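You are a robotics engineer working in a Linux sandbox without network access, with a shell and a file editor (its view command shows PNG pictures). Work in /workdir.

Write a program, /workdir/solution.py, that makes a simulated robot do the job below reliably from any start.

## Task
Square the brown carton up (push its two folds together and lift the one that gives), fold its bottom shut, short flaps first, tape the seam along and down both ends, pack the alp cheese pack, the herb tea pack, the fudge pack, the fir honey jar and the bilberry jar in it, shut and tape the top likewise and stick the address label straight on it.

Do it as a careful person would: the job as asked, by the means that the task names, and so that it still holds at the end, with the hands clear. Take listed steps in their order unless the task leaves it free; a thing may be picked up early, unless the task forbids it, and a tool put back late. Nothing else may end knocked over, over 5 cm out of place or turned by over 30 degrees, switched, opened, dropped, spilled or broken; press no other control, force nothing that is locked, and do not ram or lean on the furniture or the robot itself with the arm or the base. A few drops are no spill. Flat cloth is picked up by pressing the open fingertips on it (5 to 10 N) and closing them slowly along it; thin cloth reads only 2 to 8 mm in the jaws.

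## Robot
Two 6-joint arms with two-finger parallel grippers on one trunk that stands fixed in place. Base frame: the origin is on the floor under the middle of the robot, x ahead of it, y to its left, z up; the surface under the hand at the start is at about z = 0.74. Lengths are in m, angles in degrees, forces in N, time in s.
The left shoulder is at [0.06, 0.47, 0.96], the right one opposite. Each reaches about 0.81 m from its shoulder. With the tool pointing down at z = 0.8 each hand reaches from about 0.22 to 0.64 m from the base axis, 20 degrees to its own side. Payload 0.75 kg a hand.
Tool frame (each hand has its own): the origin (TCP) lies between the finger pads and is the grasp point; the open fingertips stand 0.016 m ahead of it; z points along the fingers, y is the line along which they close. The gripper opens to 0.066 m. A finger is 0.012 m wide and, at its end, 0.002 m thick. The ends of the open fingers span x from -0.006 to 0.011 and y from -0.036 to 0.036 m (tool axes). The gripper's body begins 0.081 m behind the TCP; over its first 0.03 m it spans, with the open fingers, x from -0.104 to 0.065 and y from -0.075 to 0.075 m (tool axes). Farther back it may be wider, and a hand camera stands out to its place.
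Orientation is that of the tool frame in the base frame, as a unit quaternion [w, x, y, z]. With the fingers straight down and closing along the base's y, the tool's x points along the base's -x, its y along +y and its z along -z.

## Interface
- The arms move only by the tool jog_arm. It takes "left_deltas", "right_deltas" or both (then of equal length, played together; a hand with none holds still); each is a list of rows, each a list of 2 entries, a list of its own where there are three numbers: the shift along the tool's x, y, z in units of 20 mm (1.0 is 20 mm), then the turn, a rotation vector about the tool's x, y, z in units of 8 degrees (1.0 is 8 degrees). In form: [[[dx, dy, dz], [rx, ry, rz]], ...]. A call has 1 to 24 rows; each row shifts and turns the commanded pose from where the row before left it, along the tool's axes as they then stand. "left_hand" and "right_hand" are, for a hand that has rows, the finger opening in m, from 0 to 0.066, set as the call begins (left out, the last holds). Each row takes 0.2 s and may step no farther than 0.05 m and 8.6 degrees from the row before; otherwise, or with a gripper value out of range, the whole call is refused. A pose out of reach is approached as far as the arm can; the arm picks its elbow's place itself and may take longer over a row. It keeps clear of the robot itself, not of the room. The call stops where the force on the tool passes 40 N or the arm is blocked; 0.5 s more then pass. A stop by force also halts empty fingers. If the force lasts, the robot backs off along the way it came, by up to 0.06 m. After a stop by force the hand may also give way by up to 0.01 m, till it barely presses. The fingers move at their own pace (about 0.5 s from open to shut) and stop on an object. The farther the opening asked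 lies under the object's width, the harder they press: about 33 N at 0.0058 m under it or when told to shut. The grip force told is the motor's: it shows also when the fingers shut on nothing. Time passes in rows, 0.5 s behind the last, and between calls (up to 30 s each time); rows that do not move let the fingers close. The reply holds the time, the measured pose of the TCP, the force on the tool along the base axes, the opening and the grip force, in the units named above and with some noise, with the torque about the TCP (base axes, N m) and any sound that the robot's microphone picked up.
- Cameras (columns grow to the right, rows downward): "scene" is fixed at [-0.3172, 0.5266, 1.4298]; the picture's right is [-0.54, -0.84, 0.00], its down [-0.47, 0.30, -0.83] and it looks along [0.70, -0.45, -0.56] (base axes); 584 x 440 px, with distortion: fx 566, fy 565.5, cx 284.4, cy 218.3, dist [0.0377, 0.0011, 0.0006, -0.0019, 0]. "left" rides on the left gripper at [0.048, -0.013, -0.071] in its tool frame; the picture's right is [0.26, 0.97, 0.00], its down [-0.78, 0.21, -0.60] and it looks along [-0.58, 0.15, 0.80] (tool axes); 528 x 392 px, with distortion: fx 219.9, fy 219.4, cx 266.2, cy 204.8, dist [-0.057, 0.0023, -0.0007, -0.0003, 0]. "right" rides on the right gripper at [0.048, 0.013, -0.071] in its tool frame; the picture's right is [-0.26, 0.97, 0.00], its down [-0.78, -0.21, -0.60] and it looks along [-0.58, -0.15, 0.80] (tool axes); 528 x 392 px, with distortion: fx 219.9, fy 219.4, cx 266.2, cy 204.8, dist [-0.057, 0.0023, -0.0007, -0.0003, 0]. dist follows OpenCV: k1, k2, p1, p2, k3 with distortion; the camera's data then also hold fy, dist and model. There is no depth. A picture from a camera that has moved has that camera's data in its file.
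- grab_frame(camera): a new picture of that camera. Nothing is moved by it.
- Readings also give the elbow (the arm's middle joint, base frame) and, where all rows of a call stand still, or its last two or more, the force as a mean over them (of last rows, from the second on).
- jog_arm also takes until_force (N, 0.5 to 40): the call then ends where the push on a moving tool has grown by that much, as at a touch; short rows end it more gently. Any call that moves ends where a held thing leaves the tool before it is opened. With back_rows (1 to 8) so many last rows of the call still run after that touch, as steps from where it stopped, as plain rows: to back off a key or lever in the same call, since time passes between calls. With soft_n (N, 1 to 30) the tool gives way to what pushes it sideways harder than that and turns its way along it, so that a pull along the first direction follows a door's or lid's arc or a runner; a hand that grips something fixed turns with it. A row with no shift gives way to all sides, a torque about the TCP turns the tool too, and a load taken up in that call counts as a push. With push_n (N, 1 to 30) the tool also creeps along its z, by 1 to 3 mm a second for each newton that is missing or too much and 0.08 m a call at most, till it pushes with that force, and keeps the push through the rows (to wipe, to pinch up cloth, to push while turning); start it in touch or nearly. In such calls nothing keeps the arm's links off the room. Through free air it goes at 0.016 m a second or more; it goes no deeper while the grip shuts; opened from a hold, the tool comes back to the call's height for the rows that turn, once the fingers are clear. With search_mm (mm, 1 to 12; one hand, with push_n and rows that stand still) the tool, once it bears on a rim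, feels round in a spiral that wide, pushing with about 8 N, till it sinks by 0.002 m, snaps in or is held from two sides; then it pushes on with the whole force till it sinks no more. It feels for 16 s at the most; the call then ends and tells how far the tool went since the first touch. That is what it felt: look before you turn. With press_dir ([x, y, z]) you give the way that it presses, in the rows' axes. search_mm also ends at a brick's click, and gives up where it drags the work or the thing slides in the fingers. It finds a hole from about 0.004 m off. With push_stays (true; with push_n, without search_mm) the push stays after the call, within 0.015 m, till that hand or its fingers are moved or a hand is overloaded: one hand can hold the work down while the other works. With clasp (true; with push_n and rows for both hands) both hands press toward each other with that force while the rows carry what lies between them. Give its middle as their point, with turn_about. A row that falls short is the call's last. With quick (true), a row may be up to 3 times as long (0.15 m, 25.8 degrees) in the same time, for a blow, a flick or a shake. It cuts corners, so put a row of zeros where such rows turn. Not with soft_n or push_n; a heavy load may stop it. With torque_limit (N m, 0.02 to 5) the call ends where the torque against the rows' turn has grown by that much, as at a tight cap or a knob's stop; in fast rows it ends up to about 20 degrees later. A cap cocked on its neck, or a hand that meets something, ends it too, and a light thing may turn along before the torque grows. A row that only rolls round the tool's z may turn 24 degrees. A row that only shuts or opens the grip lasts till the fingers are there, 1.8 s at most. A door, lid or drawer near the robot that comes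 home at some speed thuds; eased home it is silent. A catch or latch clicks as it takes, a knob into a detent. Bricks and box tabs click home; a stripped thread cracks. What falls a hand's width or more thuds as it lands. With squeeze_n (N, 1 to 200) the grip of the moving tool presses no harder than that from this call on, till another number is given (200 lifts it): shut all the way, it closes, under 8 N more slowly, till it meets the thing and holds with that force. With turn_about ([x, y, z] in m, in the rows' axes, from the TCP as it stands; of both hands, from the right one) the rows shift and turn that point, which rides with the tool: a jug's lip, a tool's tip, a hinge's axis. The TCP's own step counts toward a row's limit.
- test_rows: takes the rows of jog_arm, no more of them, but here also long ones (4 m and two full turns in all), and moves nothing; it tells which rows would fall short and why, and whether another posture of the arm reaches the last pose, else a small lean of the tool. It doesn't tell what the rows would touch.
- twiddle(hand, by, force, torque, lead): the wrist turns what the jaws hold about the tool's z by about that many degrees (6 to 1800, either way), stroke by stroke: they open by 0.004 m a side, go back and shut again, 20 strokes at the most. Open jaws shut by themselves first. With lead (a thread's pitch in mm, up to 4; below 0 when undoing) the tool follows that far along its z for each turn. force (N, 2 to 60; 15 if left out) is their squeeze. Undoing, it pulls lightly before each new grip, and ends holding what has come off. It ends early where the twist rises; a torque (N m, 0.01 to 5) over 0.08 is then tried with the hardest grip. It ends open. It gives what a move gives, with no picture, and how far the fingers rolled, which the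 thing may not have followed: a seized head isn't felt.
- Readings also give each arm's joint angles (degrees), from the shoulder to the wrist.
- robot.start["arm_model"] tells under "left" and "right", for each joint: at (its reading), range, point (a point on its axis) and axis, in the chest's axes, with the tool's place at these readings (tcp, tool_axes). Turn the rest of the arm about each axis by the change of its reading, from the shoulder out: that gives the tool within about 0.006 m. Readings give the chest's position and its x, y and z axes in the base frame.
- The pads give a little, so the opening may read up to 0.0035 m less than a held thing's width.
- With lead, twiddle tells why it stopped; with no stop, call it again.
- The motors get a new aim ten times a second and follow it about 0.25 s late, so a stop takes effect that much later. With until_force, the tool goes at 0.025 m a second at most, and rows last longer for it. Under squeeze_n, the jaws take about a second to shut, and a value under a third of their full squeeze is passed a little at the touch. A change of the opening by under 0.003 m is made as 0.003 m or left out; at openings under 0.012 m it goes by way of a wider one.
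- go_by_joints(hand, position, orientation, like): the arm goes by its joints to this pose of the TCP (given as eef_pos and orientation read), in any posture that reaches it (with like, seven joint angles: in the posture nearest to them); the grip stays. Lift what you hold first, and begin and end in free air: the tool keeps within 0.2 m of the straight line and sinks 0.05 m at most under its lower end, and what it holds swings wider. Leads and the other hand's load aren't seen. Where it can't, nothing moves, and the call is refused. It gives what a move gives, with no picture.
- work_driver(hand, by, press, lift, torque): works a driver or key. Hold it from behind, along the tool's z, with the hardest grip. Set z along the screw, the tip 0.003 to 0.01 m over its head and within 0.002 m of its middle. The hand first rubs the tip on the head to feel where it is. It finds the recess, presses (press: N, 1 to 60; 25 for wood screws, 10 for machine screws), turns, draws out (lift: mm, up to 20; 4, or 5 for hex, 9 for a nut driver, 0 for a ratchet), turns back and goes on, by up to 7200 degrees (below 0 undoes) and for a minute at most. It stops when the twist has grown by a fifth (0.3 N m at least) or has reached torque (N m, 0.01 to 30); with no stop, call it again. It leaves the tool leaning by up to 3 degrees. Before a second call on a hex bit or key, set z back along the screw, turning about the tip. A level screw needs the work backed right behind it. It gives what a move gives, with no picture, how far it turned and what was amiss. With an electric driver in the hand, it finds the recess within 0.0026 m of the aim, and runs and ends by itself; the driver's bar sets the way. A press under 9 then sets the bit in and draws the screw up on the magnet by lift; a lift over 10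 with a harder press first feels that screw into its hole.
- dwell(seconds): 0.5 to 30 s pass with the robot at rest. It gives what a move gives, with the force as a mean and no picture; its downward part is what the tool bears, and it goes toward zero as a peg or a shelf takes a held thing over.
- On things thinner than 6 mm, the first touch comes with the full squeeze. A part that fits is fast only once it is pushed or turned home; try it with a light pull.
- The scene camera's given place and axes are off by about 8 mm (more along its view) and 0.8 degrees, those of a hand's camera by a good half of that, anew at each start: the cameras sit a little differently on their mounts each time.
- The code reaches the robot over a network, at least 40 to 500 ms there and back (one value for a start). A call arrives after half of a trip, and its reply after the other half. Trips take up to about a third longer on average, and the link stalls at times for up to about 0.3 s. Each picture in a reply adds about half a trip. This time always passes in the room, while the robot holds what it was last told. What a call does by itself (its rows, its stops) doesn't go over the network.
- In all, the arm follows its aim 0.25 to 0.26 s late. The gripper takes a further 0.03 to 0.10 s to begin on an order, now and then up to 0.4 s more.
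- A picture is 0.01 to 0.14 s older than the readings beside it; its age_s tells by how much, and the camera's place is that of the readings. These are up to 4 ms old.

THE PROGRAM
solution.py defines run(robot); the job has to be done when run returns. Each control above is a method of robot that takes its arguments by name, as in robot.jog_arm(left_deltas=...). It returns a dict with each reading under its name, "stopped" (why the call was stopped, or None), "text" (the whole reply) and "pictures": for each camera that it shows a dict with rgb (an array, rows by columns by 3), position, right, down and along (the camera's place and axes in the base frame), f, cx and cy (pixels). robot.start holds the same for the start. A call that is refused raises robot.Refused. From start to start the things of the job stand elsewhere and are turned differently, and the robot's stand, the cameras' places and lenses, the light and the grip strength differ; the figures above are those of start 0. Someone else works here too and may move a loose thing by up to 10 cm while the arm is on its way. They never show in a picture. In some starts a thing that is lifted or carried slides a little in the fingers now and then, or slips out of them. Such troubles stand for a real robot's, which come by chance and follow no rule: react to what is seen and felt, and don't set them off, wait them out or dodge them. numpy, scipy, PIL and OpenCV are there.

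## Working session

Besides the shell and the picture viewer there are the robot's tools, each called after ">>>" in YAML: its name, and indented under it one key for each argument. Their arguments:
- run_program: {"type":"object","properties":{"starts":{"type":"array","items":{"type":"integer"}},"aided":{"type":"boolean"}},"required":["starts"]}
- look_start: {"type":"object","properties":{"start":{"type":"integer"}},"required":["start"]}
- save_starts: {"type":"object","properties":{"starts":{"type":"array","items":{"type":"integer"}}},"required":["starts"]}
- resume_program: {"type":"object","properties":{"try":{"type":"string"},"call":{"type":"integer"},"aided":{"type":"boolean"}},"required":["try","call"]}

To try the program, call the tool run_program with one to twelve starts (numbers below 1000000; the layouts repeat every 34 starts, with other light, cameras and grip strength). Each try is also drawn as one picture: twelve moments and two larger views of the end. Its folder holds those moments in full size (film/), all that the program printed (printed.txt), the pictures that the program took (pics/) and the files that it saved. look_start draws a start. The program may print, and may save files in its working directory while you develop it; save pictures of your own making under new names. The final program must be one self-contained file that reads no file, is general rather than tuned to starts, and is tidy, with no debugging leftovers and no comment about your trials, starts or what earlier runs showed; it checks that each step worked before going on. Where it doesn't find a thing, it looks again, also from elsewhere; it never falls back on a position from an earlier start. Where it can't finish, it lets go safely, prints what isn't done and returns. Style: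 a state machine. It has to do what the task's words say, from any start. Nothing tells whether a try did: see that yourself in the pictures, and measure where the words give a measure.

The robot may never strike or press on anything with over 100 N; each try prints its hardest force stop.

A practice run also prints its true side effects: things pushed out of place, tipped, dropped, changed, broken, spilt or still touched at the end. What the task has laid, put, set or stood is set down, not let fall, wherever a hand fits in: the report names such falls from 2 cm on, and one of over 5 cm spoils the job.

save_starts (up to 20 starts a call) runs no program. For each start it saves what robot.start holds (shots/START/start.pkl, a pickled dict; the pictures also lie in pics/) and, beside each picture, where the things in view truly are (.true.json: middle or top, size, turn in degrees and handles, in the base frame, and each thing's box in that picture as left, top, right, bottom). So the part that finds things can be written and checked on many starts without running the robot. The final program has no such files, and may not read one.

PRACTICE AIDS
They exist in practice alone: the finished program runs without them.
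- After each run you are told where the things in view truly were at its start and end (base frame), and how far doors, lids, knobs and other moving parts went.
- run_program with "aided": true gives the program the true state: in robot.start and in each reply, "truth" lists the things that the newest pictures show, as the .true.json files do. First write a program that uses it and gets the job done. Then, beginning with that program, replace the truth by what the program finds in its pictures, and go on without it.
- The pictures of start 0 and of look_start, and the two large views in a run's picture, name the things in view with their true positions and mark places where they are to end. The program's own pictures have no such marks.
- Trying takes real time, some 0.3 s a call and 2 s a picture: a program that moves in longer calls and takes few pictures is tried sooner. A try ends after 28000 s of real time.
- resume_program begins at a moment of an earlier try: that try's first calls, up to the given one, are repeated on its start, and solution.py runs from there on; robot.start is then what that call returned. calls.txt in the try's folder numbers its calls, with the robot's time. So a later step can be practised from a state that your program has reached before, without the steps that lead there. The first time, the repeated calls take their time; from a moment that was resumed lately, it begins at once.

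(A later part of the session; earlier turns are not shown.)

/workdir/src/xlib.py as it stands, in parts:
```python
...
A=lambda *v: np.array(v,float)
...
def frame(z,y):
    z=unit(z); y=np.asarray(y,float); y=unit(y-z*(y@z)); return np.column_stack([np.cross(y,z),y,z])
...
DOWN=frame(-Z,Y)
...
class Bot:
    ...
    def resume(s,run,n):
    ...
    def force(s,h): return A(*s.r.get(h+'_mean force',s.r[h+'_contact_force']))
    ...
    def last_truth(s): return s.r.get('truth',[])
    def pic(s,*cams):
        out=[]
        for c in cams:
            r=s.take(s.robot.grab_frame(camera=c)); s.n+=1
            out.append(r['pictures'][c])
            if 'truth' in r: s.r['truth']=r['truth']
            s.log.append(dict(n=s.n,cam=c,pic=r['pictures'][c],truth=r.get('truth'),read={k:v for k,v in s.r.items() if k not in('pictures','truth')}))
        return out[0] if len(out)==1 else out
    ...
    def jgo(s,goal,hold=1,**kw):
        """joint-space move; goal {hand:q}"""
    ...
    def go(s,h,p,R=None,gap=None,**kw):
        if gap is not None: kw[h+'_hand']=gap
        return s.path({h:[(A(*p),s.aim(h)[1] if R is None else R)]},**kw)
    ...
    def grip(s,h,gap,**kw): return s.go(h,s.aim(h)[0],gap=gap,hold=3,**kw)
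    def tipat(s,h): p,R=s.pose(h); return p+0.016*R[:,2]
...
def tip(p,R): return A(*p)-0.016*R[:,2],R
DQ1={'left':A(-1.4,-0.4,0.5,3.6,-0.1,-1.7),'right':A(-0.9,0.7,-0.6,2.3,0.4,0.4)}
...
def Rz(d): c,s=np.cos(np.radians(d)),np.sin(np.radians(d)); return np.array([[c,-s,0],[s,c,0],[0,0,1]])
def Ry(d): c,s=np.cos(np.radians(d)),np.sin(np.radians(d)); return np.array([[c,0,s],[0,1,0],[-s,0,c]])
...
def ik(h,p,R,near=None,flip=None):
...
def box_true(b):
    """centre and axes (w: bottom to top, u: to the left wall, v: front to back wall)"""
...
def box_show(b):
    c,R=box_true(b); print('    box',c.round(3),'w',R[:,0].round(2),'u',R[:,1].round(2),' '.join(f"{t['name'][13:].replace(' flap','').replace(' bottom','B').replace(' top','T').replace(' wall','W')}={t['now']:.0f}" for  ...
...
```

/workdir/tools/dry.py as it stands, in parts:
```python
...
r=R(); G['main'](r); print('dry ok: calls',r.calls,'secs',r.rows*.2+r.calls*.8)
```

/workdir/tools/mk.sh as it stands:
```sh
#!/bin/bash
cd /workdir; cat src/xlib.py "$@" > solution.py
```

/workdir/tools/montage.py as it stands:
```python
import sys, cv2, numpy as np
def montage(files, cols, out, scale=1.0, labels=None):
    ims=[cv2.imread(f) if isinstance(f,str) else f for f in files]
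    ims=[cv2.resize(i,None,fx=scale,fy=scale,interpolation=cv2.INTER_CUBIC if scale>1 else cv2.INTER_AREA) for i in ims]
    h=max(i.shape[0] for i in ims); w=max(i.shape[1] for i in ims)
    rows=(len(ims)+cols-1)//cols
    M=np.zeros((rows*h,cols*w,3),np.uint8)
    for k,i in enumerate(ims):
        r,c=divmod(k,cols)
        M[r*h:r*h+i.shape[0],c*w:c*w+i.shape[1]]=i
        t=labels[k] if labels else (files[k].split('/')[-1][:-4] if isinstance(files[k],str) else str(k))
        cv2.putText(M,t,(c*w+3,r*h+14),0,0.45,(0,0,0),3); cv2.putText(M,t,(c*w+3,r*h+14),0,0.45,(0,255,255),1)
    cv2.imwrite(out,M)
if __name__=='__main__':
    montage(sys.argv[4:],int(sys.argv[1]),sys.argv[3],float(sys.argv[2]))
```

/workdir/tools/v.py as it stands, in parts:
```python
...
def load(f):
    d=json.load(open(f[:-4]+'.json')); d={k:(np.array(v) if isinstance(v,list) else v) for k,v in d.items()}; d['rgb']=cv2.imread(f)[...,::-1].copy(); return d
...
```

```bash
cd /workdir; for e in e8 e10 e11b e13 e14 e15 e16 e17 e18 e21 e23 tapelib; do echo "#### $e"; cat exp/$e.py; done; cat tools/last.sh tools/dry.py tools/layouts.py
```

```text
#### e8
def lean(T,az,roll=0):
    """tool leaning by T toward azimuth az (where the wrist is), closing axis in the leaning plane"""
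    return Rz(az+90)@Rx(T)@Rz(roll)@DOWN
def run(robot):
    b=Bot(robot,DQ1)
    xl,xr=0.415,0.378
    RL=Rx(-22)@DOWN; RR=lean(26,-105)
    b.both(tip((xl,0.213,0.79),RL),tip((xr,-0.213,0.79),RR),left_hand=0.0,right_hand=0.0,hold=1,free=True)
    b.both(tip((xl,0.213,0.737),RL),tip((xr,-0.213,0.737),RR),hold=2,step=0.01); zl,zr=b.tipat('left')[2],b.tipat('right')[2]; b.show('table'); print(zl,zr)
    dz=0.0065
    b.both(tip((xl,0.213,zl),RL),tip((xr,-0.213,zr+dz),RR),hold=2,step=0.003)
    b.both(tip((xl,0.207,zl),RL),tip((xr,-0.207,zr+dz),RR),hold=2,rows=4,F={'left':(0,-7,-3),'right':(0,7,0)}); b.show('in'); b.pic('scene')
    print('heights',(b.tipat('left')[2]-zl).round(4),(b.tipat('right')[2]-zr).round(4))
    b.go('right',*tip((xr,-0.206,zr+dz+0.025),RR),hold=1,step=0.006)
    for f in(11,14,17,20,23,26,29):
        b.stay(rows=2,hold=2,F={'left':(0,-f,-3),'right':(0,f,0)}); print(f,b.force('left'),b.force('right'),b.now('left wall'))
        if b.now('left wall')>3: break
    def at(th,y0,x,dx):
        t=np.radians(th)
        L=tip((x,y0+0.002,zl),Rx(-np.interp(th,[30,70],[22,42]))@DOWN)
        R=tip((x+dx,y0-0.24-0.17*np.cos(t)-0.002*np.cos(t/2),0.7435+0.17*np.sin(t)+0.002*np.sin(t/2)),lean(np.interp(th,[30,90],[26,45]),np.interp(th,[30,90],[-105,-120])))
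        return L,R
    for th,y0,x,f in[(15,0.205,xl,10),(30,0.205,xl,7),(45,0.18,0.41,6),(60,0.15,0.40,5),(72,0.12,0.39,5),(84,0.11,0.39,5)]:
        a=np.radians(th*0.41)
        b.both(*at(th,y0,x,xr-xl),step=0.012,hold=1,F={'left':(0,-f,-2),'right':(0,f*np.cos(a),-f*np.sin(a))}); b.show(th); b.parts()
    b.stay(rows=3,F={'left':(0,0,0),'right':(0,2,-7)}); b.show('down'); b.pic('scene'); b.parts()
    b.path({'left':[tip((0.39,0.2,0.87),b.aim('left')[1]),(A(0.3,0.3,1.0),Rx(-42)@DOWN)]}); b.pic('left'); b.parts()
    for th in(100,115,130,140,150):
        b.go('right',*at(th,0.11,0.39,xr-xl)[1],step=0.012,hold=1,F={'right':(0,np.interp(th,[90,130],[2,0]),-6)}); b.show(th,['right']); b.parts()
    b.pic('left','scene')
    for th in(135,120,105,90):
        b.go('right',*at(th,0.11,0.39,xr-xl)[1],step=0.012,hold=1,F={'right':(0,0,-2 if th>110 else 0)}); b.show(th,['right']); b.parts()
    b.by('right',(0,-0.04,0.04),step=0.008,hold=3); b.pic('left','scene'); b.parts()
    b.stay(hold=20); b.parts()
    b.save()
#### e10
def run(robot):
    b=Bot(robot,DQ1).resume('016_start1',32); b.pic('left','right','scene'); c,B=box_true(b); box_show(b)
    Rg=Rz(-24)@frame(X,-Z); pg=A(-0.128,0.0,0.0868)
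    def hand(c,B,back=0,up=0): R=B@Rg; return c+B@pg-back*R[:,2]+up*Z,R
    b.jgo({'right':ik('right',A(0.3,-0.35,1.05),DOWN)[0]})
    q=ik('left',*hand(c,B,0.05,0.12),b.qt['left'])[0]; print(q,b.qt['left'])
    b.jgo({'left':np.r_[20,-15,110,b.qt['left'][3:]]}); b.jgo({'left':np.r_[20,-15,110,q[3:]]}); b.jgo({'left':np.r_[q[0],-15,110,q[3:]]})
    b.jgo({'left':q},left_hand=0.04); b.pic('scene'); box_show(b)
    b.go('left',*hand(c,B,0.05),hold=1); b.go('left',*hand(c,B),step=0.015,hold=1); b.show(); b.pic('left')
    b.grip('left',0); b.show('pinch',['left'])
    def at(x,y,pitch,yaw,clear):
        t=np.radians(pitch); return hand(A(x,y,0.74+clear+0.1415*np.sin(t)+0.0885*np.cos(t)),Rz(yaw)@Ry(pitch))
    for a in((0.395,0.02,15,-4,0.01),(0.39,0.01,40,5,0.025),(0.38,-0.01,65,25,0.04),(0.37,-0.04,85,50,0.03),(0.35,-0.08,90,62,0.02)):
        b.go('left',*at(*a),step=0.015,turn=4,hold=1); b.pic('scene'); b.show(a,['left']); box_show(b)
    b.go('left',*at(0.35,-0.08,90,62,0.009),step=0.005,hold=2); b.pic('scene'); box_show(b)
    b.grip('left',0.03); p,R=b.aim('left'); b.go('left',p-0.06*R[:,2]+0.02*Z,step=0.015); b.pic('left','scene'); box_show(b)
    c,B=box_true(b); u=B[:,1]
    if abs(b.now('back wall')-90)>6: return b.save()
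    S={'left':1,'right':-1}
    Rt={'left':frame_x(-Z-u*0.3,u),'right':frame_x(-Z+B[:,2]*0.2,u)}; off={'left':0,'right':0.025}
    f=lambda th,r=0.06,gap=0.002,up=0:[tip(flap_tip(c,B,-1,S[h]*Y,th,r,off[h],gap)+up*Z,Rt[h]) for h in S]
    b.jgo({h:ik(h,*p)[0] for h,p in zip(S,f(0,0.075,0.02,0.04))},left_hand=0,right_hand=0)
    b.both(*f(0,0.075,0.015),hold=1); b.pic('scene')
    def arc(ths,**k): b.path({h:[f(t)[i] for t in ths] for i,h in enumerate(S)},step=0.012,**k)
    arc((10,30,50,70,90),hold=2); b.pic('scene'); b.show(90); box_show(b)
    for top in(105,120,133):
        arc((90,top),hold=2); b.pic('scene'); b.show(top); box_show(b)
        arc((100,80,60,45),hold=3); b.pic('scene'); box_show(b)
    b.both(*f(45,up=0.06),hold=2); b.pic('left','right','scene'); box_show(b)
    b.save()
#### e11b
def run(robot):
    b=Bot(robot,DQ1).resume('022_start1',74); b.pic('scene','left','right'); c,B=box_true(b); u=B[:,1]
    S={'left':1,'right':-1}
    Rt={'left':frame_x(-Z-u*0.2,u),'right':frame_x(-Z+B[:,2]*0.2,u)}; off={'left':0,'right':0.025}
    f=lambda th,r=0.06,gap=0.002,up=0:[tip(flap_tip(c,B,-1,S[h]*Y,th-(10 if h=='left' else 0),r,off[h],gap)+up*Z,Rt[h]) for h in S]
    def arc(ths,r=0.06,**k): b.path({h:[f(t,r)[i] for t in ths] for i,h in enumerate(S)},step=0.015,**k)
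    def st(t): print(t,b.r['time'],b.now('left bottom flap'),b.now('right bottom flap'))
    for n in(0.5,0.5,1,1,2,3):
        arc((110,130),hold=1); st('in')
        for k in range(int(np.ceil(n))): b.take(robot.dwell(seconds=min(30,30*n))); b.n+=1
        b.stay(); st('held'); arc((110,90,68),hold=2); st('   rest')
    b.pic('scene'); b.take(robot.dwell(seconds=30)); b.n+=1; b.stay(); st('later')
    b.save()
#### e13
def run(robot):
    b=Bot(robot,DQ1).resume('023_start1',102); b.gsign=-1
    u=Rz(153)@X; b.both((b.aim('left')[0]+0.07*Z+0.02*u,rot(np.cross(Z,u),25)@b.aim('left')[1]),(b.aim('right')[0]+0.07*Z,b.aim('right')[1]))
    b.pic('scene','left','right'); c,B=box_true(b); u,v=B[:,1],B[:,2]
    def st(t): print(t,b.force('left').round(0),b.force('right').round(0),end=''); box_show(b)
    RL=lambda a:frame(-Z-u*0.55-v*np.tan(np.radians(a)),v); RR=frame(-Z+v*0.8,v)
    def L(th,r=0.06,gap=0.002,up=0):
        R=RL(np.interp(th,[30,90],[25,0])); return tip(flap_tip(c,B,-1,Z,th,r,np.interp(th,[45,90],[0.03,0.08]),gap)+up*Z-0.027*R[:,1],R)
    def Rr(th,r=0.065,gap=0.002,up=0): return tip(flap_tip(c,B,-1,-Z,th,r,np.interp(th,[35,70],[0.03,-0.03]),gap)+up*Z,RR)
    b.jgo({'left':ik('left',*L(0,0.07,0.02,0.07),b.qt['left'])[0],'right':ik('right',*Rr(0,0.075,0.02,0.07),b.qt['right'])[0]},left_hand=0.052)
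    b.both(L(0,0.06,0.015),Rr(0,0.07,0.015),hold=1); st('pre')
    for th in(10,20,35,50,65,80,90):
        n=lambda s:np.cos(np.radians(th))*s*v+np.sin(np.radians(th))*Z; f=1+th/12
        b.both(L(th),Rr(th),step=0.01,hold=1,F={'left':-f*n(1),'right':-f*n(-1)}); st(th)
    b.pic('scene','left','right'); b.show(); b.stay(hold=15); st('wait')
    p,R=b.aim('right'); b.path({'left':[b.aim('left')],'right':[(p+0.02*Z,R)]},rows=5,F={'left':(0,0,-17),'right':(0,0,0)},hold=2); st('left alone'); b.show()
    b.by('right',(0,-0.1,0.08)); b.pic('scene','left','right'); st('alone')
    G=Rz(5.5); hc=A(0.34,-0.318,0.769); R=G@Rz(180)@DOWN; g=hc+G@A(0.04,0,-0.004)
    q=ik('right',g+0.15*Z,R)[0]; print(q)
    b.jgo({'right':q},right_hand=0.05); b.go('right',g,hold=2,step=0.015); b.grip('right',0)
    b.path({'right':[(g+d,R) for d in(A(0.003,0,0.03),A(0.02,0,0.09),A(0.04,0,0.15),A(0.04,0,0.27))]},step=0.015,hold=2); b.pic('right','scene','left'); gun_show(b); st('gun')
    b.save()
#### e14
def run(robot):
    b=Bot(robot,DQ1).resume('026_start1',128); b.gsign=-1
    b.go('left',b.aim('left')[0]+A(0.022,-0.008,0.004),F={'left':(0,0,-10)},rows=4,hold=2); b.show()
    b.pic('scene','left','right'); c,B=box_true(b); box_show(b); t=unit(B[:,1]*A(1,1,0)); c=A(c[0],c[1],0.941); l=np.cross(Z,t)
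    g,R=b.aim('right')
    b.path({'right':[(g+d,R) for d in(A(0.003,0,0.03),A(0.02,0,0.09),A(0.04,0,0.15),A(0.04,0,0.27))]},step=0.015,hold=2); gun_show(b)
    b.stay(hold=15); gun_show(b); rel=gun_rel(b)
    cor=np.zeros(3)
    def at(s,z,g): return tool_for(rel,c+s*t+z*Z+cor,gun_pose(t,g))
    def where(): d=gun_true(b)[0]-c; return A(d@t,d@l,d[2])
    def st(tag):
        g=gun_true(b); r=gun_rel(b); cc,BB=box_true(b); d=g[0]-cc
        print(tag,'n',b.n,'s,lat,z',A(d@BB[:,1],d@BB[:,2],g[0][2]-0.941).round(3),'axis',(BB.T@g[1][:,2]).round(2),'rel',r[0].round(3),'F',(b.force('right')@np.column_stack([t,l,Z])).round(0),b.force('left').round(0),'box',cc.round(3),b.now('back bottom flap'),b.now('front bottom flap'),b.r['stopped'] or '')
    b.at['right']=rel[0]
    b.path({'right':[(A(0.42,-0.33,1.05),Rz(-60)@R),(A(0.43,-0.33,1.05),Rz(-118)@R),tool_for(rel,(0.49,-0.24,0.89),gun_pose(t,0))]},hold=2,free=True); b.pic('right','scene'); rel=gun_rel(b); st('ready')
    for k in range(2):
        b.go('right',*at(-0.15,-0.045,0),hold=2,step=0.015); st('near'); e=A(-0.15,0,-0.045)-where(); cor+=e[1]*l+e[2]*Z+e[0]*t
    b.pic('scene')
    b.go('right',*at(-0.136,-0.045,0),hold=5,rows=5,F={'right':3*t}); st('wall')
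    b.go('right',*at(-0.136,-0.005,0),hold=1,step=0.005); st('up'); b.pic('scene','left')
    for a,g in((30,3),(60,6),(90,10)):
        n=-np.cos(np.radians(a))*t+np.sin(np.radians(a))*Z
        b.go('right',*at(-0.1235-0.0125*np.cos(np.radians(a)),0.004+0.0125*np.sin(np.radians(a)),g),rows=3,F={'right':-n*(3+a/45)}); st(a)
    for s,g in((-0.08,15),(-0.03,15),(0.01,15)):
        b.go('right',*at(s,0.0125,g),step=0.006,hold=1); st(s); cor-=0.7*where()[1]*l
    b.pic('scene','left','right')
    b.save()
#### e15
def run(robot):
    b=Bot(robot,DQ1).resume('028_start1',154); k=T(b); t=k.t; k.st('start')
    b.by('left',0.015*Z,rows=5,F={'left':(0,0,0)},hold=3); k.st('left off')
    b.go('left',*look_pose('left',(0.2,0.17,1.0),(0.27,-0.04,0.92),-Z),hold=1); b.pic('left'); k.st('left away')
    for s,g in((0.06,25),(0.12,38)):
        b.go('right',*k.at(s,0.0125,g),step=0.006,hold=1,F={'right':-3*Z}); k.st(s)
    b.pic('left')
    for a,g in((60,44),(30,50),(0,55)):
        n=np.cos(np.radians(a))*t+np.sin(np.radians(a))*Z
        b.go('right',*k.at(0.1235+0.0125*np.cos(np.radians(a)),0.004+0.0125*np.sin(np.radians(a)),g),rows=3,hold=1,F={'right':-n*(0.5+a/45)}); k.st(a)
    b.pic('left')
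    b.go('right',*k.at(0.136,-0.03,55),step=0.005,hold=1); k.st('down'); b.pic('left','scene')
    b.save()
#### e16
def run(robot):
    b=Bot(robot,DQ1).resume('029_start1',159); k=T(b); t=k.t; k.st('start')
    R=lean(42,80,0); p=k.c-0.0*t-0.066*k.l
    q=ik('left',*tip(p+0.05*Z-0.03*k.l,R),b.qt['left'])[0]; print(q,b.qt['left'])
    b.jgo({'left':ik('left',*tip(p+0.08*Z-0.1*k.l,R),q)[0]},left_hand=0); b.go('left',*tip(p+0.01*Z,R),hold=1)
    b.go('left',*tip(p+0.002*Z,R),rows=5,hold=2,F={'left':(0,0,-12)}); k.st('held'); b.show(); b.pic('scene')
    for s,g in((0.06,25),(0.12,38)):
        b.go('right',*k.at(s,0.0125,g),step=0.006,hold=1,F={'right':-3*Z}); k.st(s)
    for a,g in((60,44),(30,50),(0,55)):
        n=np.cos(np.radians(a))*t+np.sin(np.radians(a))*Z
        b.go('right',*k.at(0.1235+0.0125*np.cos(np.radians(a)),0.004+0.0125*np.sin(np.radians(a)),g),rows=3,hold=1,F={'right':-n*3}); k.st(a)
    for z,f in((-0.01,3),(-0.02,4),(-0.03,5),(-0.04,5),(-0.05,5),(-0.06,5),(-0.075,5)):
        b.go('right',*k.at(0.136,z,55),step=0.005,hold=1,F={'right':-t*f}); k.st(z)
    b.pic('left','scene')
    for s in(0.145,0.16,0.175):
        b.go('right',*k.at(s,-0.07,55),step=0.005,hold=1,F={'right':(0,0,0)}); k.st(s)
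    b.go('right',*k.at(0.17,0.04,50),hold=1); k.st('up');b.go('right',*k.at(-0.05,0.08,20),hold=1); k.st('up'); b.pic('scene')
    b.save()
#### e17
def run(robot):
    b=Bot(robot,DQ1).resume('030_start1',167); k=T(b); t=k.t; k.rel=(A(0.142,0.033,0.145),k.rel[1]); k.st('start')
    for s,z,g,f in((0.128,0.0125,42,0),(0.136,0.010,45,0),(0.14,0.003,48,0),(0.138,-0.005,50,1),(0.136,-0.012,52,2),(0.136,-0.02,52,3),(0.136,-0.03,52,3),(0.136,-0.04,52,3),(0.136,-0.05,52,3),(0.136,-0.06,52,3),(0.136,-0.075,52,3)):
        b.go('right',*k.at(s,z,g),step=0.004,hold=1,F={'right':-t*f-(3*Z if z>0 else 0)}); k.st((s,z))
    for s in(0.14,0.16):
        b.go('right',*k.at(s,-0.07,52),step=0.005,hold=1,F={'right':(0,0,0)}); k.st(s)
    b.go('right',*k.at(0.16,0.04,50),hold=1); k.st('up');b.go('right',*k.at(-0.05,0.08,20),hold=1); k.st('up')
    b.by('left',(0,0.02,0.06),F={'left':(0,0,0)})
    b.jgo({'left':ik('left',*look_pose('left',(0.17,0.1,1.0),(0.25,-0.04,0.9),-Z),b.qt['left'])[0]}); b.pic('scene','left')
    b.save()
#### e18
def run(robot):
    b=Bot(robot,DQ1).resume('031_start1',176); k=T(b); t=k.t; k.rel=(A(0.140,0.033,0.147),k.rel[1]); k.st('start')
    for z,g,f in((-0.03,52,6),(-0.01,52,6),(-0.045,52,6),(-0.045,52,9),(-0.01,52,9),(-0.01,70,6),(-0.045,70,6)):
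        b.go('right',*k.at(0.136,z,g),step=0.004,rows=3,hold=1,F={'right':-t*f}); k.st((z,g,f))
    b.go('right',*k.at(0.15,-0.04,60),step=0.005,hold=1,F={'right':(0,0,0)})
    b.go('right',*k.at(0.15,0.04,50),hold=1); k.st('up')
    for g in(0,-20,-35):
        b.go('right',*k.at(0.0,0.04,g),hold=1,F={'right':(0,0,0)}); k.st('up')
        b.go('right',*k.at(0.0,0.0125,g),step=0.005,hold=1,F={'right':-5*Z}); k.st(('down',g))
        b.go('right',*k.at(0.07,0.0125,g),step=0.006,hold=1); k.st(('along',g))
        b.go('right',*k.at(0.06,0.04,g),hold=1,F={'right':(0,0,0)})
    b.pic('scene')
    b.path({'right':[k.at(-0.1,0.08,0),(A(0.43,-0.36,1.05),Rz(-112)@DOWN@Rz(180)),(A(0.35,-0.4,1.0),Rz(-60)@DOWN@Rz(180)),(A(0.3,-0.36,0.9),DOWN@Rz(180))]}); b.grip('right',0.066); k.st('dropped')
    b.jgo({'right':ik('right',A(0.3,-0.4,1.05),DOWN)[0]})
    b.jgo({'right':ik('right',*look_pose('right',(0.53,-0.27,1.0),(0.47,-0.14,0.86),Z),b.qt['right'])[0]}); b.pic('right')
    b.save()
#### e21
def main(robot):
    b=Bot(robot,DQ1).resume('037_start1',224); b.pic('scene','right','left'); c,B=box_true(b)
    AL={'left':52,'right':45}
    hand=lambda h,c,B,p,back=0: vhand(h,c,B,p,1,back,AL[h])
    def F(B,f): d=B@unit((0,0.1235,0.0885)); return {'left':-f*d,'right':f*d}
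    b.stay(hold=3,left_hand=0.066,right_hand=0.066)
    b.both(*[hand(h,c,B,-35) for h in SIDE],rows=10,hold=2,F=F(B,13))
    P=turn_path(c,B,1,A(0.37,-0.03,0.97),90,A(0.37,-0.02,0.804),90)
    for a,e in((1,6),(6,21),(21,36),(36,42)):
        b.path({h:[hand(h,*p) for p in P[a:e]] for h in SIDE},step=0.015,F=F(P[a][1],13),hold=1); b.pic('scene'); c,B=box_true(b); print(e,(c-P[e-1][0]).round(3),np.degrees(Rot.from_matrix(B@P[e-1][1].T).as_rotvec()).round(),b.force('left').round(),b.force('right').round(),[b.r[h+'_finger_force'] for h in SIDE])
    b.lax=1; c,B,p=P[-1]; c=c-0.007*Z
    b.both(*[hand(h,c,B,p) for h in SIDE],rows=4,hold=2); b.both(*[hand(h,c,B,p,0.005) for h in SIDE],rows=6,F=F(B,0)); b.both(*[hand(h,c,B,p,0.06) for h in SIDE]); b.pic('scene','left','right'); box_show(b)
    c,B=box_true(b); b.lax=0
    b.path({h:[(b.aim(h)[0]+0.12*Z+0.03*Y*-SIDE[h],b.aim(h)[1])] for h in SIDE})
    def pinch(c,B,up=0): return c+B@A(0.11+up,0.12175,0),frame(-Z,B[:,1])
    q=ik('left',*pinch(c,B,0.08),flip=0)[0]; b.jgo({'left':q,'right':ik('right',A(0.3,-0.3,1.05),DOWN)[0]},left_hand=0.04)
    b.go('left',*pinch(c,B),hold=1,step=0.015); b.grip('left',0)
    az=np.degrees(np.arctan2(B[1,1],B[0,1])); c1=A(0.375,-0.03,c[2])
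    b.path({'left':[pinch(c+(c1-c)*k,Rz((140-az)*k)@B,0.002) for k in np.linspace(0.1,1,10)]},hold=2); b.grip('left',0.04); b.by('left',0.08*Z); b.pic('scene','left','right'); box_show(b)
    c,B=box_true(b); u,v=B[:,1],B[:,2]; print(v)
    sd={'left':-1,'right':1}; Rt={'left':frame(-Z-0.5*u,-v),'right':frame(-Z,v)}
    def f(th,up=0,r=0.06): return [tip(flap_tip(c,B,1,sd[h]*Z,th,r,0.0,-0.016)+up*Z,Rt[h]) for h in SIDE]
    b.jgo({h:ik(h,*p,flip=0)[0] for h,p in zip(SIDE,f(10,0.08))},left_hand=0,right_hand=0); b.both(*f(10),hold=1)
    for top in(-40,-80):
        b.path({h:[f(t)[i] for t in (-10,-40,top)] for i,h in enumerate(SIDE)},step=0.015,hold=15); b.pic('scene'); box_show(b); print(b.force('left').round(),b.force('right').round())
        b.path({h:[f(t)[i] for t in (-40,-10,10)] for i,h in enumerate(SIDE)},step=0.015,hold=2); b.pic('scene'); box_show(b)
    b.both(*f(10,0.08)); b.pic('scene','left','right')
#### e23
def main(robot):
    b=Bot(robot,DQ1).resume('039_start1',268)
    b.jgo({'left':ik('left',A(0.3,0.3,1.1),DOWN,flip=0)[0],'right':ik('right',A(0.3,-0.3,1.1),DOWN,flip=0)[0]},left_hand=0.066,right_hand=0.066)
    for eye,at,up in(((0.3,-0.45,0.99),(0.39,-0.45,0.8),-X),((0.39,-0.28,0.9),(0.39,-0.45,0.8),-Z),((0.55,-0.2,1.08),(0.75,0,0.87),-Z)):
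        q,m=ik('right',*look_pose('right',eye,at,up),flip=0); print(q,m)
        b.jgo({'right':q},hold=2); b.pic('right')
        print([(t['name'],{k:v for k,v in t.items() if k not in('name','box')}) for t in b.last_truth() if 'label' in t['name']])
#### tapelib
class T:
    def __init__(s,b,top=0.941):
        s.b=b; b.gsign=-1; b.pic('scene','right'); c,B=box_true(b); s.t=unit(B[:,1]*A(1,1,0)); s.c=A(c[0],c[1],top); s.l=np.cross(Z,s.t)
        r=gun_rel(b); s.rel=(A(r[0][0],0.033,r[0][2]),r[1]); b.at['right']=s.rel[0]; s.cor=np.zeros(3)
    def at(s,a,z,g,lat=0): return tool_for(s.rel,s.c+a*s.t+z*Z+lat*s.l+s.cor,gun_pose(s.t,g))
    def st(s,tag):
        b=s.b; g=gun_true(b); r=gun_rel(b); cc,BB=box_true(b); d=g[0]-cc
        print(tag,'n',b.n,'s,lat,z',A(d@BB[:,1],d@BB[:,2],g[0][2]-s.c[2]).round(3),'g',np.degrees(np.arcsin(-g[1][:,0]@s.t)).round(),'rel',r[0].round(3),'F',(b.force('right')@np.column_stack([s.t,s.l,Z])).round(0),'box',cc.round(3),BB[:,0].round(2),b.now('back bottom flap'),b.now('front bottom flap'),b.r['stopped'] or '',*[f'{k}:{v}' for k,v in b.r.items() if 'sound' in k or 'hear' in k])
#!/bin/bash
# usage: last.sh [cols scale pattern]  prints log of newest run; montage of pics
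cd /workdir; d=$(ls -dt runs/* | head -1); echo $d; grep -v '^\s*$' $d/printed.txt | cut -c1-260
if [ -n "$1" ]; then python3 tools/montage.py $1 $2 tmp/m.png $(ls $d/pics/*${3}*.png | grep -v '/000_' | tail -${4:-40}); fi
"""dry run of solution.py against a perfect kinematic robot, with readings from a logged run"""
import sys,pickle,runpy,numpy as np,os
from scipy.spatial.transform import Rotation as Rot
run,n=sys.argv[1],int(sys.argv[2])
os.chdir('/workdir/tmp'); G=runpy.run_path('/workdir/solution.py')
L=[e for e in pickle.load(open(f'/workdir/runs/{run}/log.pkl','rb')) if e['n']<=n]
truth={}
for e in L:
    for t in (e.get('truth') or e['read'].get('truth') or []): truth[t['name']]=t
class R:
    def __init__(s):
        s.start=dict(L[-1]['read']); s.start['truth']=list(truth.values()); s.r=dict(s.start); s.rows=0; s.calls=0
    def jog_arm(s,**k):
        r=dict(s.r); r['stopped']=None; s.calls+=1
        for h in('left','right'):
            p=np.array(r[h+'_eef_pos']); M=G['quatR'](r[h+'_orientation']); q=G['q6'](r,h)
            for d,w in k.get(h+'_deltas',[]):
                assert np.linalg.norm(d)*.02<=0.05 and np.linalg.norm(w)*8<=8.6,(d,w)
                p=p+M@np.array(d)*.02; M=M@Rot.from_rotvec(np.radians(np.array(w)*8)).as_matrix(); q=G['ik'](h,p,M,q)[0]
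            r[h+'_eef_pos']=p; r[h+'_orientation']=G['Rquat'](M); r[h+'_joint angles']=G['q7'](q)
        s.rows+=len(k.get('left_deltas') or k.get('right_deltas')); s.r=r; return r
    def grab_frame(s,camera): return {'pictures':{camera:None}}
    def dwell(s,seconds): return s.r
B=G['Bot']; 
if len(sys.argv)>3:
    rel=(np.array([-0.108,-0.034,0.181]),np.column_stack([[-0.5,0,0.866],[0,1,0],np.cross([-0.5,0,0.866],[0,1,0])]))
    if sys.argv[3]=='m': rel=(np.array([0.148,0.033,0.135]),np.column_stack([[0.707,0,0.707],[0,-1,0],np.cross([0.707,0,0.707],[0,-1,0])]))
    G['run'].__globals__['gun_true']=lambda b,h='right':rel
    G['run'].__globals__['gun_rel']=lambda b,h='right':rel
B.show=B.parts=B.save=lambda *a,**k:None; G['run'].__globals__['gun_show']=G['run'].__globals__['box_show']=lambda *a:None
if os.environ.get('BOX'):
    seq=eval(os.environ['BOX'],dict(G)); orig=G['box_true']
    def bt(b):
        v=seq.pop(0) if len(seq)>1 else seq[0]
        return v or orig(b)
    G['run'].__globals__['box_true']=bt
if not os.environ.get('V'): G['run'].__globals__['print']=lambda *a,**k:None
r=R(); G['main'](r); print('dry ok: calls',r.calls,'secs',r.rows*.2+r.calls*.8)
import json,glob,numpy as np
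def layout(s):
    T={}
    for f in glob.glob(f'/workdir/shots/{s}/pics/*.true.json'):
        for t in json.load(open(f))['things']: T[t['name']]=t
    return T
def carton(T):
    c=T.get('brown carton') or T['brown carton inside']; a=np.radians(c['yaw']+90); ex=np.array([np.cos(a),np.sin(a)]); ey=np.array([-ex[1],ex[0]])
    o=np.array(c['centre'][:2])-0.085*ey if 'centre' in c else np.array(c['top'][:2])-0.085*ey+0.05*ex
    return o,ex,ey,c['yaw']+90
GOODS=['alp cheese pack','herb tea pack','fudge pack','fir honey jar','bilberry jar']
```

```bash
cd /workdir; sed -i 's/((0.55,-0.2,1.08),(0.75,0,0.87),-Z)/((0.48,-0.24,1.06),(0.75,0,0.87),-Z)/' exp/e23.py; tools/mk.sh exp/e23.py; python3 tools/dry.py 039_start1 268
```

```text
dry ok: calls 4 secs 17.8
```

>>> resume_program:
  try: "039_start1"
  call: 268
  aided: true

```text
start 1: the program ran to its end; ended at 538 s after 7 calls; force stops 0; side effects: none; picture: runs/041_start1/film.png
truly, at the start (base frame, m): brown carton middle [0.418, 0.085, 0.742], turned -90.0 degrees; alp cheese pack middle [0.353, 0.302, 0.761], turned 19.0 degrees; brown carton inside top [0.368, 0.085, 0.828], turned -90.0 degrees; herb tea pack middle [0.52, 0.42, 0.762], turned -135.0 degrees; fudge pack middle [0.486, 0.273, 0.756], turned 155.0 degrees; fir honey jar middle [0.382, 0.494, 0.764], turned -117.0 degrees; bilberry jar middle [0.268, 0.436, 0.764], turned 41.0 degrees; address label middle [0.393, -0.45, 0.815], turned -90.0 degrees; brown carton back bottom flap middle [0.319, -0.085, 0.752], turned to 0.0 degrees (shut 90.0, open 0.0); brown carton back wall middle [0.418, -0.085, 0.752], turned to 178.0 degrees (shut 90.0, open 0.0); brown carton front bottom flap middle [0.319, 0.085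, 0.742], turned to 0.0 degrees (shut 90.0, open 0.0); brown carton left bottom flap middle [0.323, 0.12, 0.749], turned to 0.0 degrees (shut 90.0, open 0.0); brown carton left wall middle [0.418, 0.12, 0.749], turned to 2.0 degrees (shut 90.0, open 0.0); brown carton back top flap middle [0.517, -0.085, 0.752], turned to 0.0 degrees (shut 90.0, open 0.0); brown carton front top flap middle [0.517, 0.085, 0.742], turned to 0.0 degrees (shut 90.0, open 0.0); brown carton left top flap middle [0.513, 0.12, 0.749], turned to 0.0 degrees (shut 90.0, open 0.0)
truly, at the end (base frame, m): brown carton middle [0.43, 0.036, 0.797], turned -41.0 degrees; alp cheese pack middle [0.347, 0.323, 0.761], turned -4.0 degrees; herb tea pack middle [0.52, 0.42, 0.762], turned -135.0 degrees; fudge pack middle [0.486, 0.273, 0.756], turned 155.0 degrees; fir honey jar middle [0.382, 0.494, 0.764], turned -117.0 degrees; bilberry jar middle [0.268, 0.436, 0.764], turned 41.0 degrees; address label middle [0.393, -0.45, 0.815], turned -90.0 degrees; brown carton right top flap middle [0.465, -0.108, 0.892], turned to 0.0 degrees (shut 90.0, open 0.0); brown carton right wall middle [0.465, -0.108, 0.797], turned to 90.8 degrees (shut 90.0, open 0.0); brown carton back top flap middle [0.301, -0.11, 0.891], turned to -29.8 degrees (shut 90.0, open 0.0); brown carton front top flap middle [0.446, 0.054, 0.889], turned to -33.0 degrees (shut 90.0, open 0.0); brown carton right bottom flap middle [0.433, -0.079, 0.746], turned to 89.9 degrees (shut 90.0, open 0.0); brown carton back wall middle [0.315, -0.094, 0.797], turned to 89.2 degrees (shut 90.0, open 0.0); brown carton left top flap middle [0.279, 0.051, 0.892], turned to -1.4 degrees (shut 90.0, open 0.0); brown carton back bottom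 flap middle [0.343, -0.061, 0.742], turned to 90.2 degrees (shut 90.0, open 0.0); brown carton front bottom flap middle [0.402, 0.004, 0.742], turned to 90.1 degrees (shut 90.0, open 0.0)
truly, parts that move: brown carton back bottom flap turns from 90 (shut) to 0 (open) degrees: 0 at the start, 0 to 90.2 on the way, 90.2 at the end; brown carton back wall turns from 90 (shut) to 0 (open) degrees: 178 at the start, 89.2 to 178 on the way, 89.2 at the end; brown carton front bottom flap turns from 90 (shut) to 0 (open) degrees: 0 at the start, 0 to 90.1 on the way, 90.1 at the end; brown carton left bottom flap turns from 90 (shut) to 0 (open) degrees: 0 at the start, 0 to 0 on the way, 0 at the end; brown carton left wall turns from 90 (shut) to 0 (open) degrees: 2 at the start, 2 to 90.8 on the way, 90.8 at the end; brown carton back top flap turns from 90 (shut) to 0 (open) degrees: 0 at the start, -29.8 to 0 on the way, -29.8 at the end; brown carton front top flap turns from 90 (shut) to 0 (open) degrees: 0 at the start, -33 to 0 on the way, -33 at the end; brown carton left top flap turns from 90 (shut) to 0 (open) degrees: 0 at the start, -1.4 to 0 on the way, -1.4 at the end
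```

```bash
cd /workdir; tools/last.sh 3 1 right 3
```

```text
runs/041_start1
[  3.6637  -0.5175 121.3731   0.621   70.5008 -11.5504] 55.4992308650897
[('address label', {'centre': [0.393, -0.45, 0.815], 'size': [0.076, 0.114, 0.0], 'yaw': -90.0, 'tilt': 0, 'foot_top_z': [0.814, 0.816]}), ('label feeder', {'centre': [0.419, -0.45, 0.777], 'size': [0.12, 0.118, 0.075], 'yaw': -90.0, 'tilt': 0, 'foot_top_z': [
[ 30.4662  17.9876 110.9685 -21.5891  64.8488 117.1983] 52.01243162881119
[('address label', {'centre': [0.393, -0.45, 0.815], 'size': [0.076, 0.114, 0.0], 'yaw': -90.0, 'tilt': 0, 'foot_top_z': [0.814, 0.816]}), ('label feeder', {'centre': [0.419, -0.45, 0.777], 'size': [0.12, 0.118, 0.075], 'yaw': -90.0, 'tilt': 0, 'foot_top_z': [
[ 28.4257  22.188   71.116    6.2628  61.8609 -29.8512] 47.81198592979022
[('address label', {'centre': [0.393, -0.45, 0.815], 'size': [0.076, 0.114, 0.0], 'yaw': -90.0, 'tilt': 0, 'foot_top_z': [0.814, 0.816]})]
```

View /workdir/tmp/m.png

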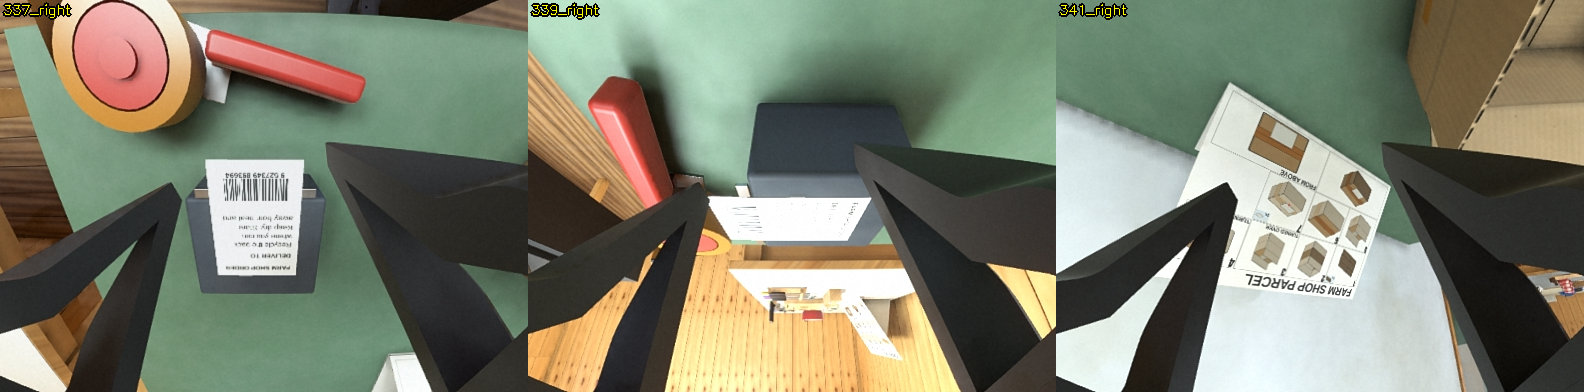

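View /workdir/start0/pics/000_scene.png

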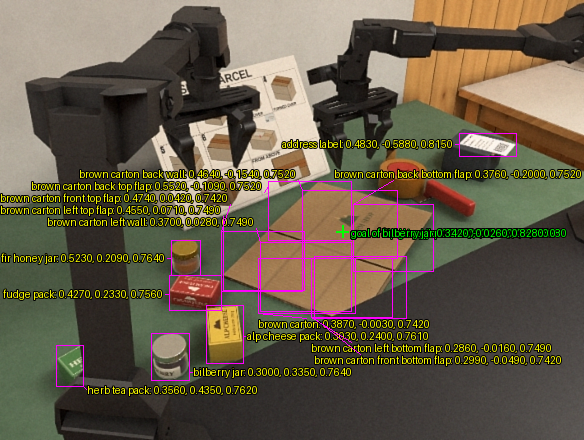

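```bash
cd /workdir; python3 -c "
import cv2,numpy as np
im=cv2.imread('runs/041_start1/pics/341_right.png')
c=cv2.resize(im[80:310,100:350],None,fx=3.5,fy=3.5,interpolation=cv2.INTER_CUBIC)[::-1,::-1]
im2=cv2.imread('runs/041_start1/pics/337_right.png')
d=cv2.resize(im2[110:340,150:350],None,fx=3.5,fy=3.5,interpolation=cv2.INTER_CUBIC)
cv2.imwrite('tmp/m.png',np.hstack([c,d]))
"; cat shots/1/pics/000_scene.true.json | python3 -c "
import json,sys
d=json.load(sys.stdin); print([k for k in d]); 
for t in d['things']:
    if not t['name'].startswith('brown carton ') or 'inside' in t['name']: print(t)
"
```

```text
['time_s', 'things']
{'name': 'brown carton', 'centre': [0.418, 0.085, 0.742], 'size': [0.24, 0.111, 0.004], 'yaw': -90.0, 'tilt': 0, 'foot_top_z': [0.74, 0.743], 'box': [234, 214, 309, 263]}
{'name': 'alp cheese pack', 'centre': [0.353, 0.302, 0.761], 'size': [0.085, 0.052, 0.042], 'yaw': 19.0, 'tilt': 0, 'foot_top_z': [0.74, 0.782], 'box': [242, 270, 285, 304]}
{'name': 'brown carton inside', 'top': [0.368, 0.085, 0.828], 'size': [0.228, 0.158], 'yaw': -90.0}
{'name': 'herb tea pack', 'centre': [0.52, 0.42, 0.762], 'size': [0.09, 0.05, 0.045], 'yaw': -135.0, 'tilt': 0, 'foot_top_z': [0.74, 0.785], 'box': [138, 280, 190, 323]}
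{'name': 'fudge pack', 'centre': [0.486, 0.273, 0.756], 'size': [0.08, 0.048, 0.032], 'yaw': 155.0, 'tilt': 0, 'foot_top_z': [0.74, 0.772], 'box': [195, 242, 234, 281]}
{'name': 'fir honey jar', 'centre': [0.382, 0.494, 0.764], 'size': [0.052, 0.052, 0.049], 'yaw': -117.0, 'tilt': 0, 'foot_top_z': [0.74, 0.789], 'box': [190, 331, 220, 369]}
{'name': 'bilberry jar', 'centre': [0.268, 0.436, 0.764], 'size': [0.052, 0.052, 0.049], 'yaw': 41.0, 'tilt': 0, 'foot_top_z': [0.74, 0.789], 'box': [260, 328, 288, 366]}
{'name': 'address label', 'centre': [0.393, -0.45, 0.815], 'size': [0.076, 0.114, 0.0], 'yaw': -90.0, 'tilt': 0, 'foot_top_z': [0.814, 0.816], 'box': [343, 88, 384, 108]}
```

View /workdir/tmp/m.png

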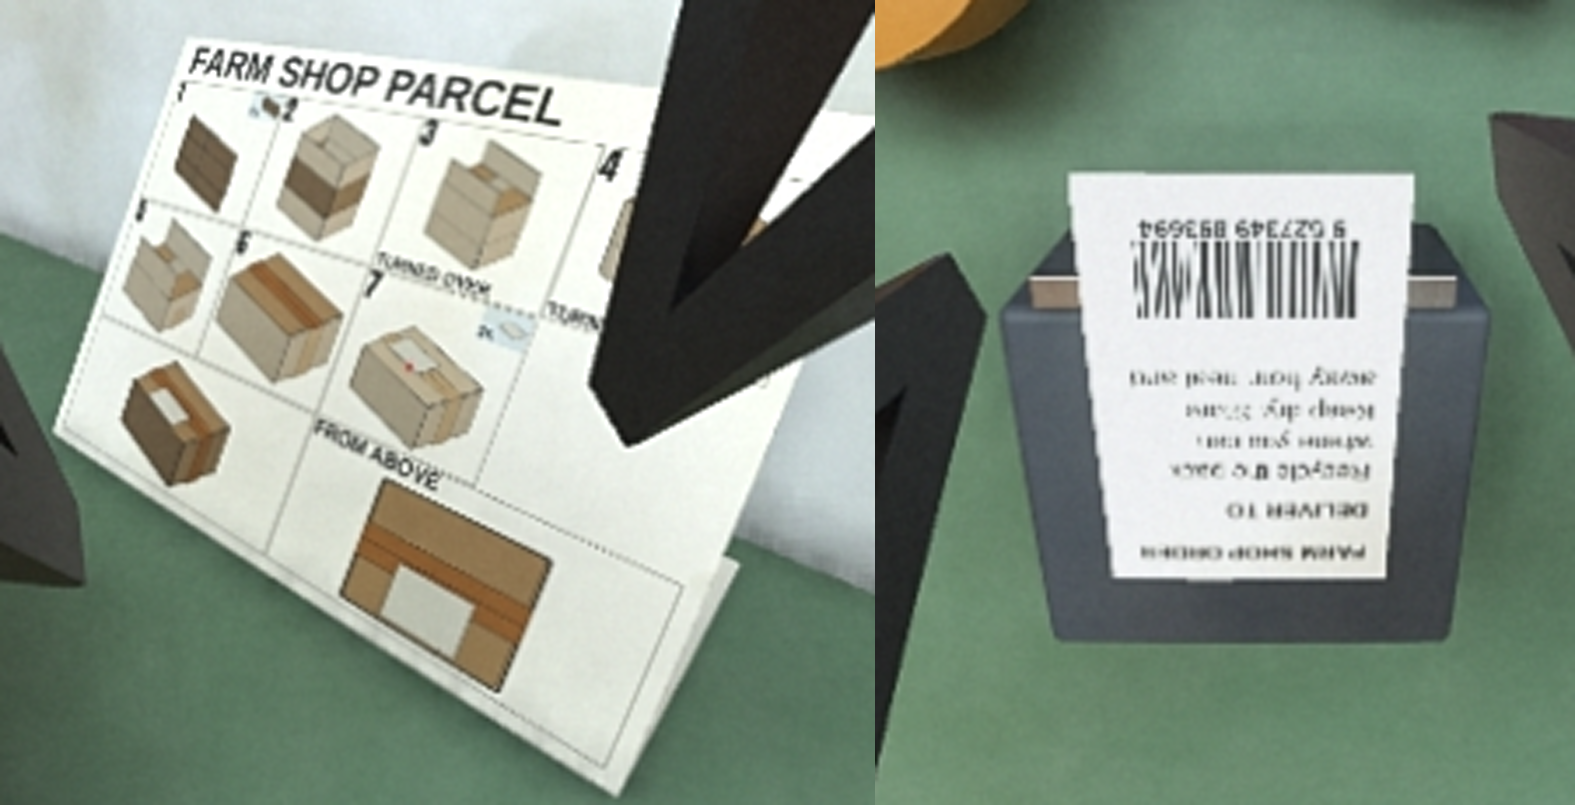

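```bash
cd /workdir; cat > exp/e24.py <<'EOF'
def lab(b,tag):
    t=[t for t in b.last_truth() if t['name']=='address label']
    print(tag,b.n,[{k:v for k,v in x.items() if k not in('name','box')} for x in t],'tip',b.tipat('right').round(3),b.force('right').round(),b.r['right_finger_gap'],b.r.get('heard'))
def main(robot):
    b=Bot(robot,DQ1).resume('034_start1',214); b.pic('scene','left'); c,B=box_true(b); box_show(b)
    def tool(az,pitch,sg=1): return Rz(az)@Ry(pitch)@frame(X,sg*Z)
    R=tool(0,38,-1); e=A(0.350,-0.45,0.815)
    b.jgo({'right':ik('right',A(0.3,-0.4,1.05),DOWN,flip=0)[0]})
    q,m=ik('right',*tip(e+A(-0.03,0,0.08),R),flip=0); print(q,m)
    b.jgo({'right':q},right_hand=0.035); b.go('right',*tip(e-0.03*X,R),hold=1); b.pic('right'); lab(b,'pre')
    b.go('right',*tip(e,R),step=0.008,hold=1); b.pic('right'); lab(b,'in')
    b.grip('right',0); b.pic('right'); lab(b,'shut'); b.lax=1
    for d in((0,0,0.01),(0.003,0,0.025),(0.01,0,0.045),(0.025,0,0.07),(0.04,0,0.1),(0.04,0,0.16)):
        b.go('right',*tip(e+A(*d),R),step=0.006,hold=1); b.pic('right'); lab(b,d)
    b.pic('scene')
EOF
tools/mk.sh exp/e24.py; V=1 python3 tools/dry.py 034_start1 214 | cut -c1-150 | head -3
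```

```text
/workdir/solution.py:201: RuntimeWarning: Mean of empty slice.
  R=Rot.align_vectors(w-w.mean(0),m-m.mean(0))[0].as_matrix()
numpy/_core/_methods.py:144: RuntimeWarning: invalid value encountered in scalar divide
  ret = ret.dtype.type(ret / rcount)
Traceback (most recent call last):
  File "/workdir/tools/dry.py", line 38, in <module>
    r=R(); G['main'](r); print('dry ok: calls',r.calls,'secs',r.rows*.2+r.calls*.8)
           ~~~~~~~~~^^^
  File "/workdir/solution.py", line 246, in main
    b=Bot(robot,DQ1).resume('034_start1',214); b.pic('scene','left'); c,B=box_true(b); box_show(b)
                                                                          ~~~~~~~~^^^
  File "/workdir/solution.py", line 201, in box_true
    R=Rot.align_vectors(w-w.mean(0),m-m.mean(0))[0].as_matrix()
      ~~~~~~~~~~~~~~~~~^^^^^^^^^^^^^^^^^^^^^^^^^
  File "scipy/spatial/transform/_rotation.pyx", line 3510, in scipy.spatial.transform._rotation.Rotation.align_vectors
ValueError: Expected input `a` to have shape (3,) or (N, 3), got (0,)
```

```bash
cd /workdir; sed -i "s/; b.pic('scene','left'); c,B=box_true(b); box_show(b)//" exp/e24.py; tools/mk.sh exp/e24.py; V=1 python3 tools/dry.py 034_start1 214 | cut -c1-150 | sed -n '1p;$p'
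```

```text
[  12.5572  -33.9852  169.5764 -124.7017   12.0282   43.1078] 8.42362868554963
dry ok: calls 11 secs 26.0
```

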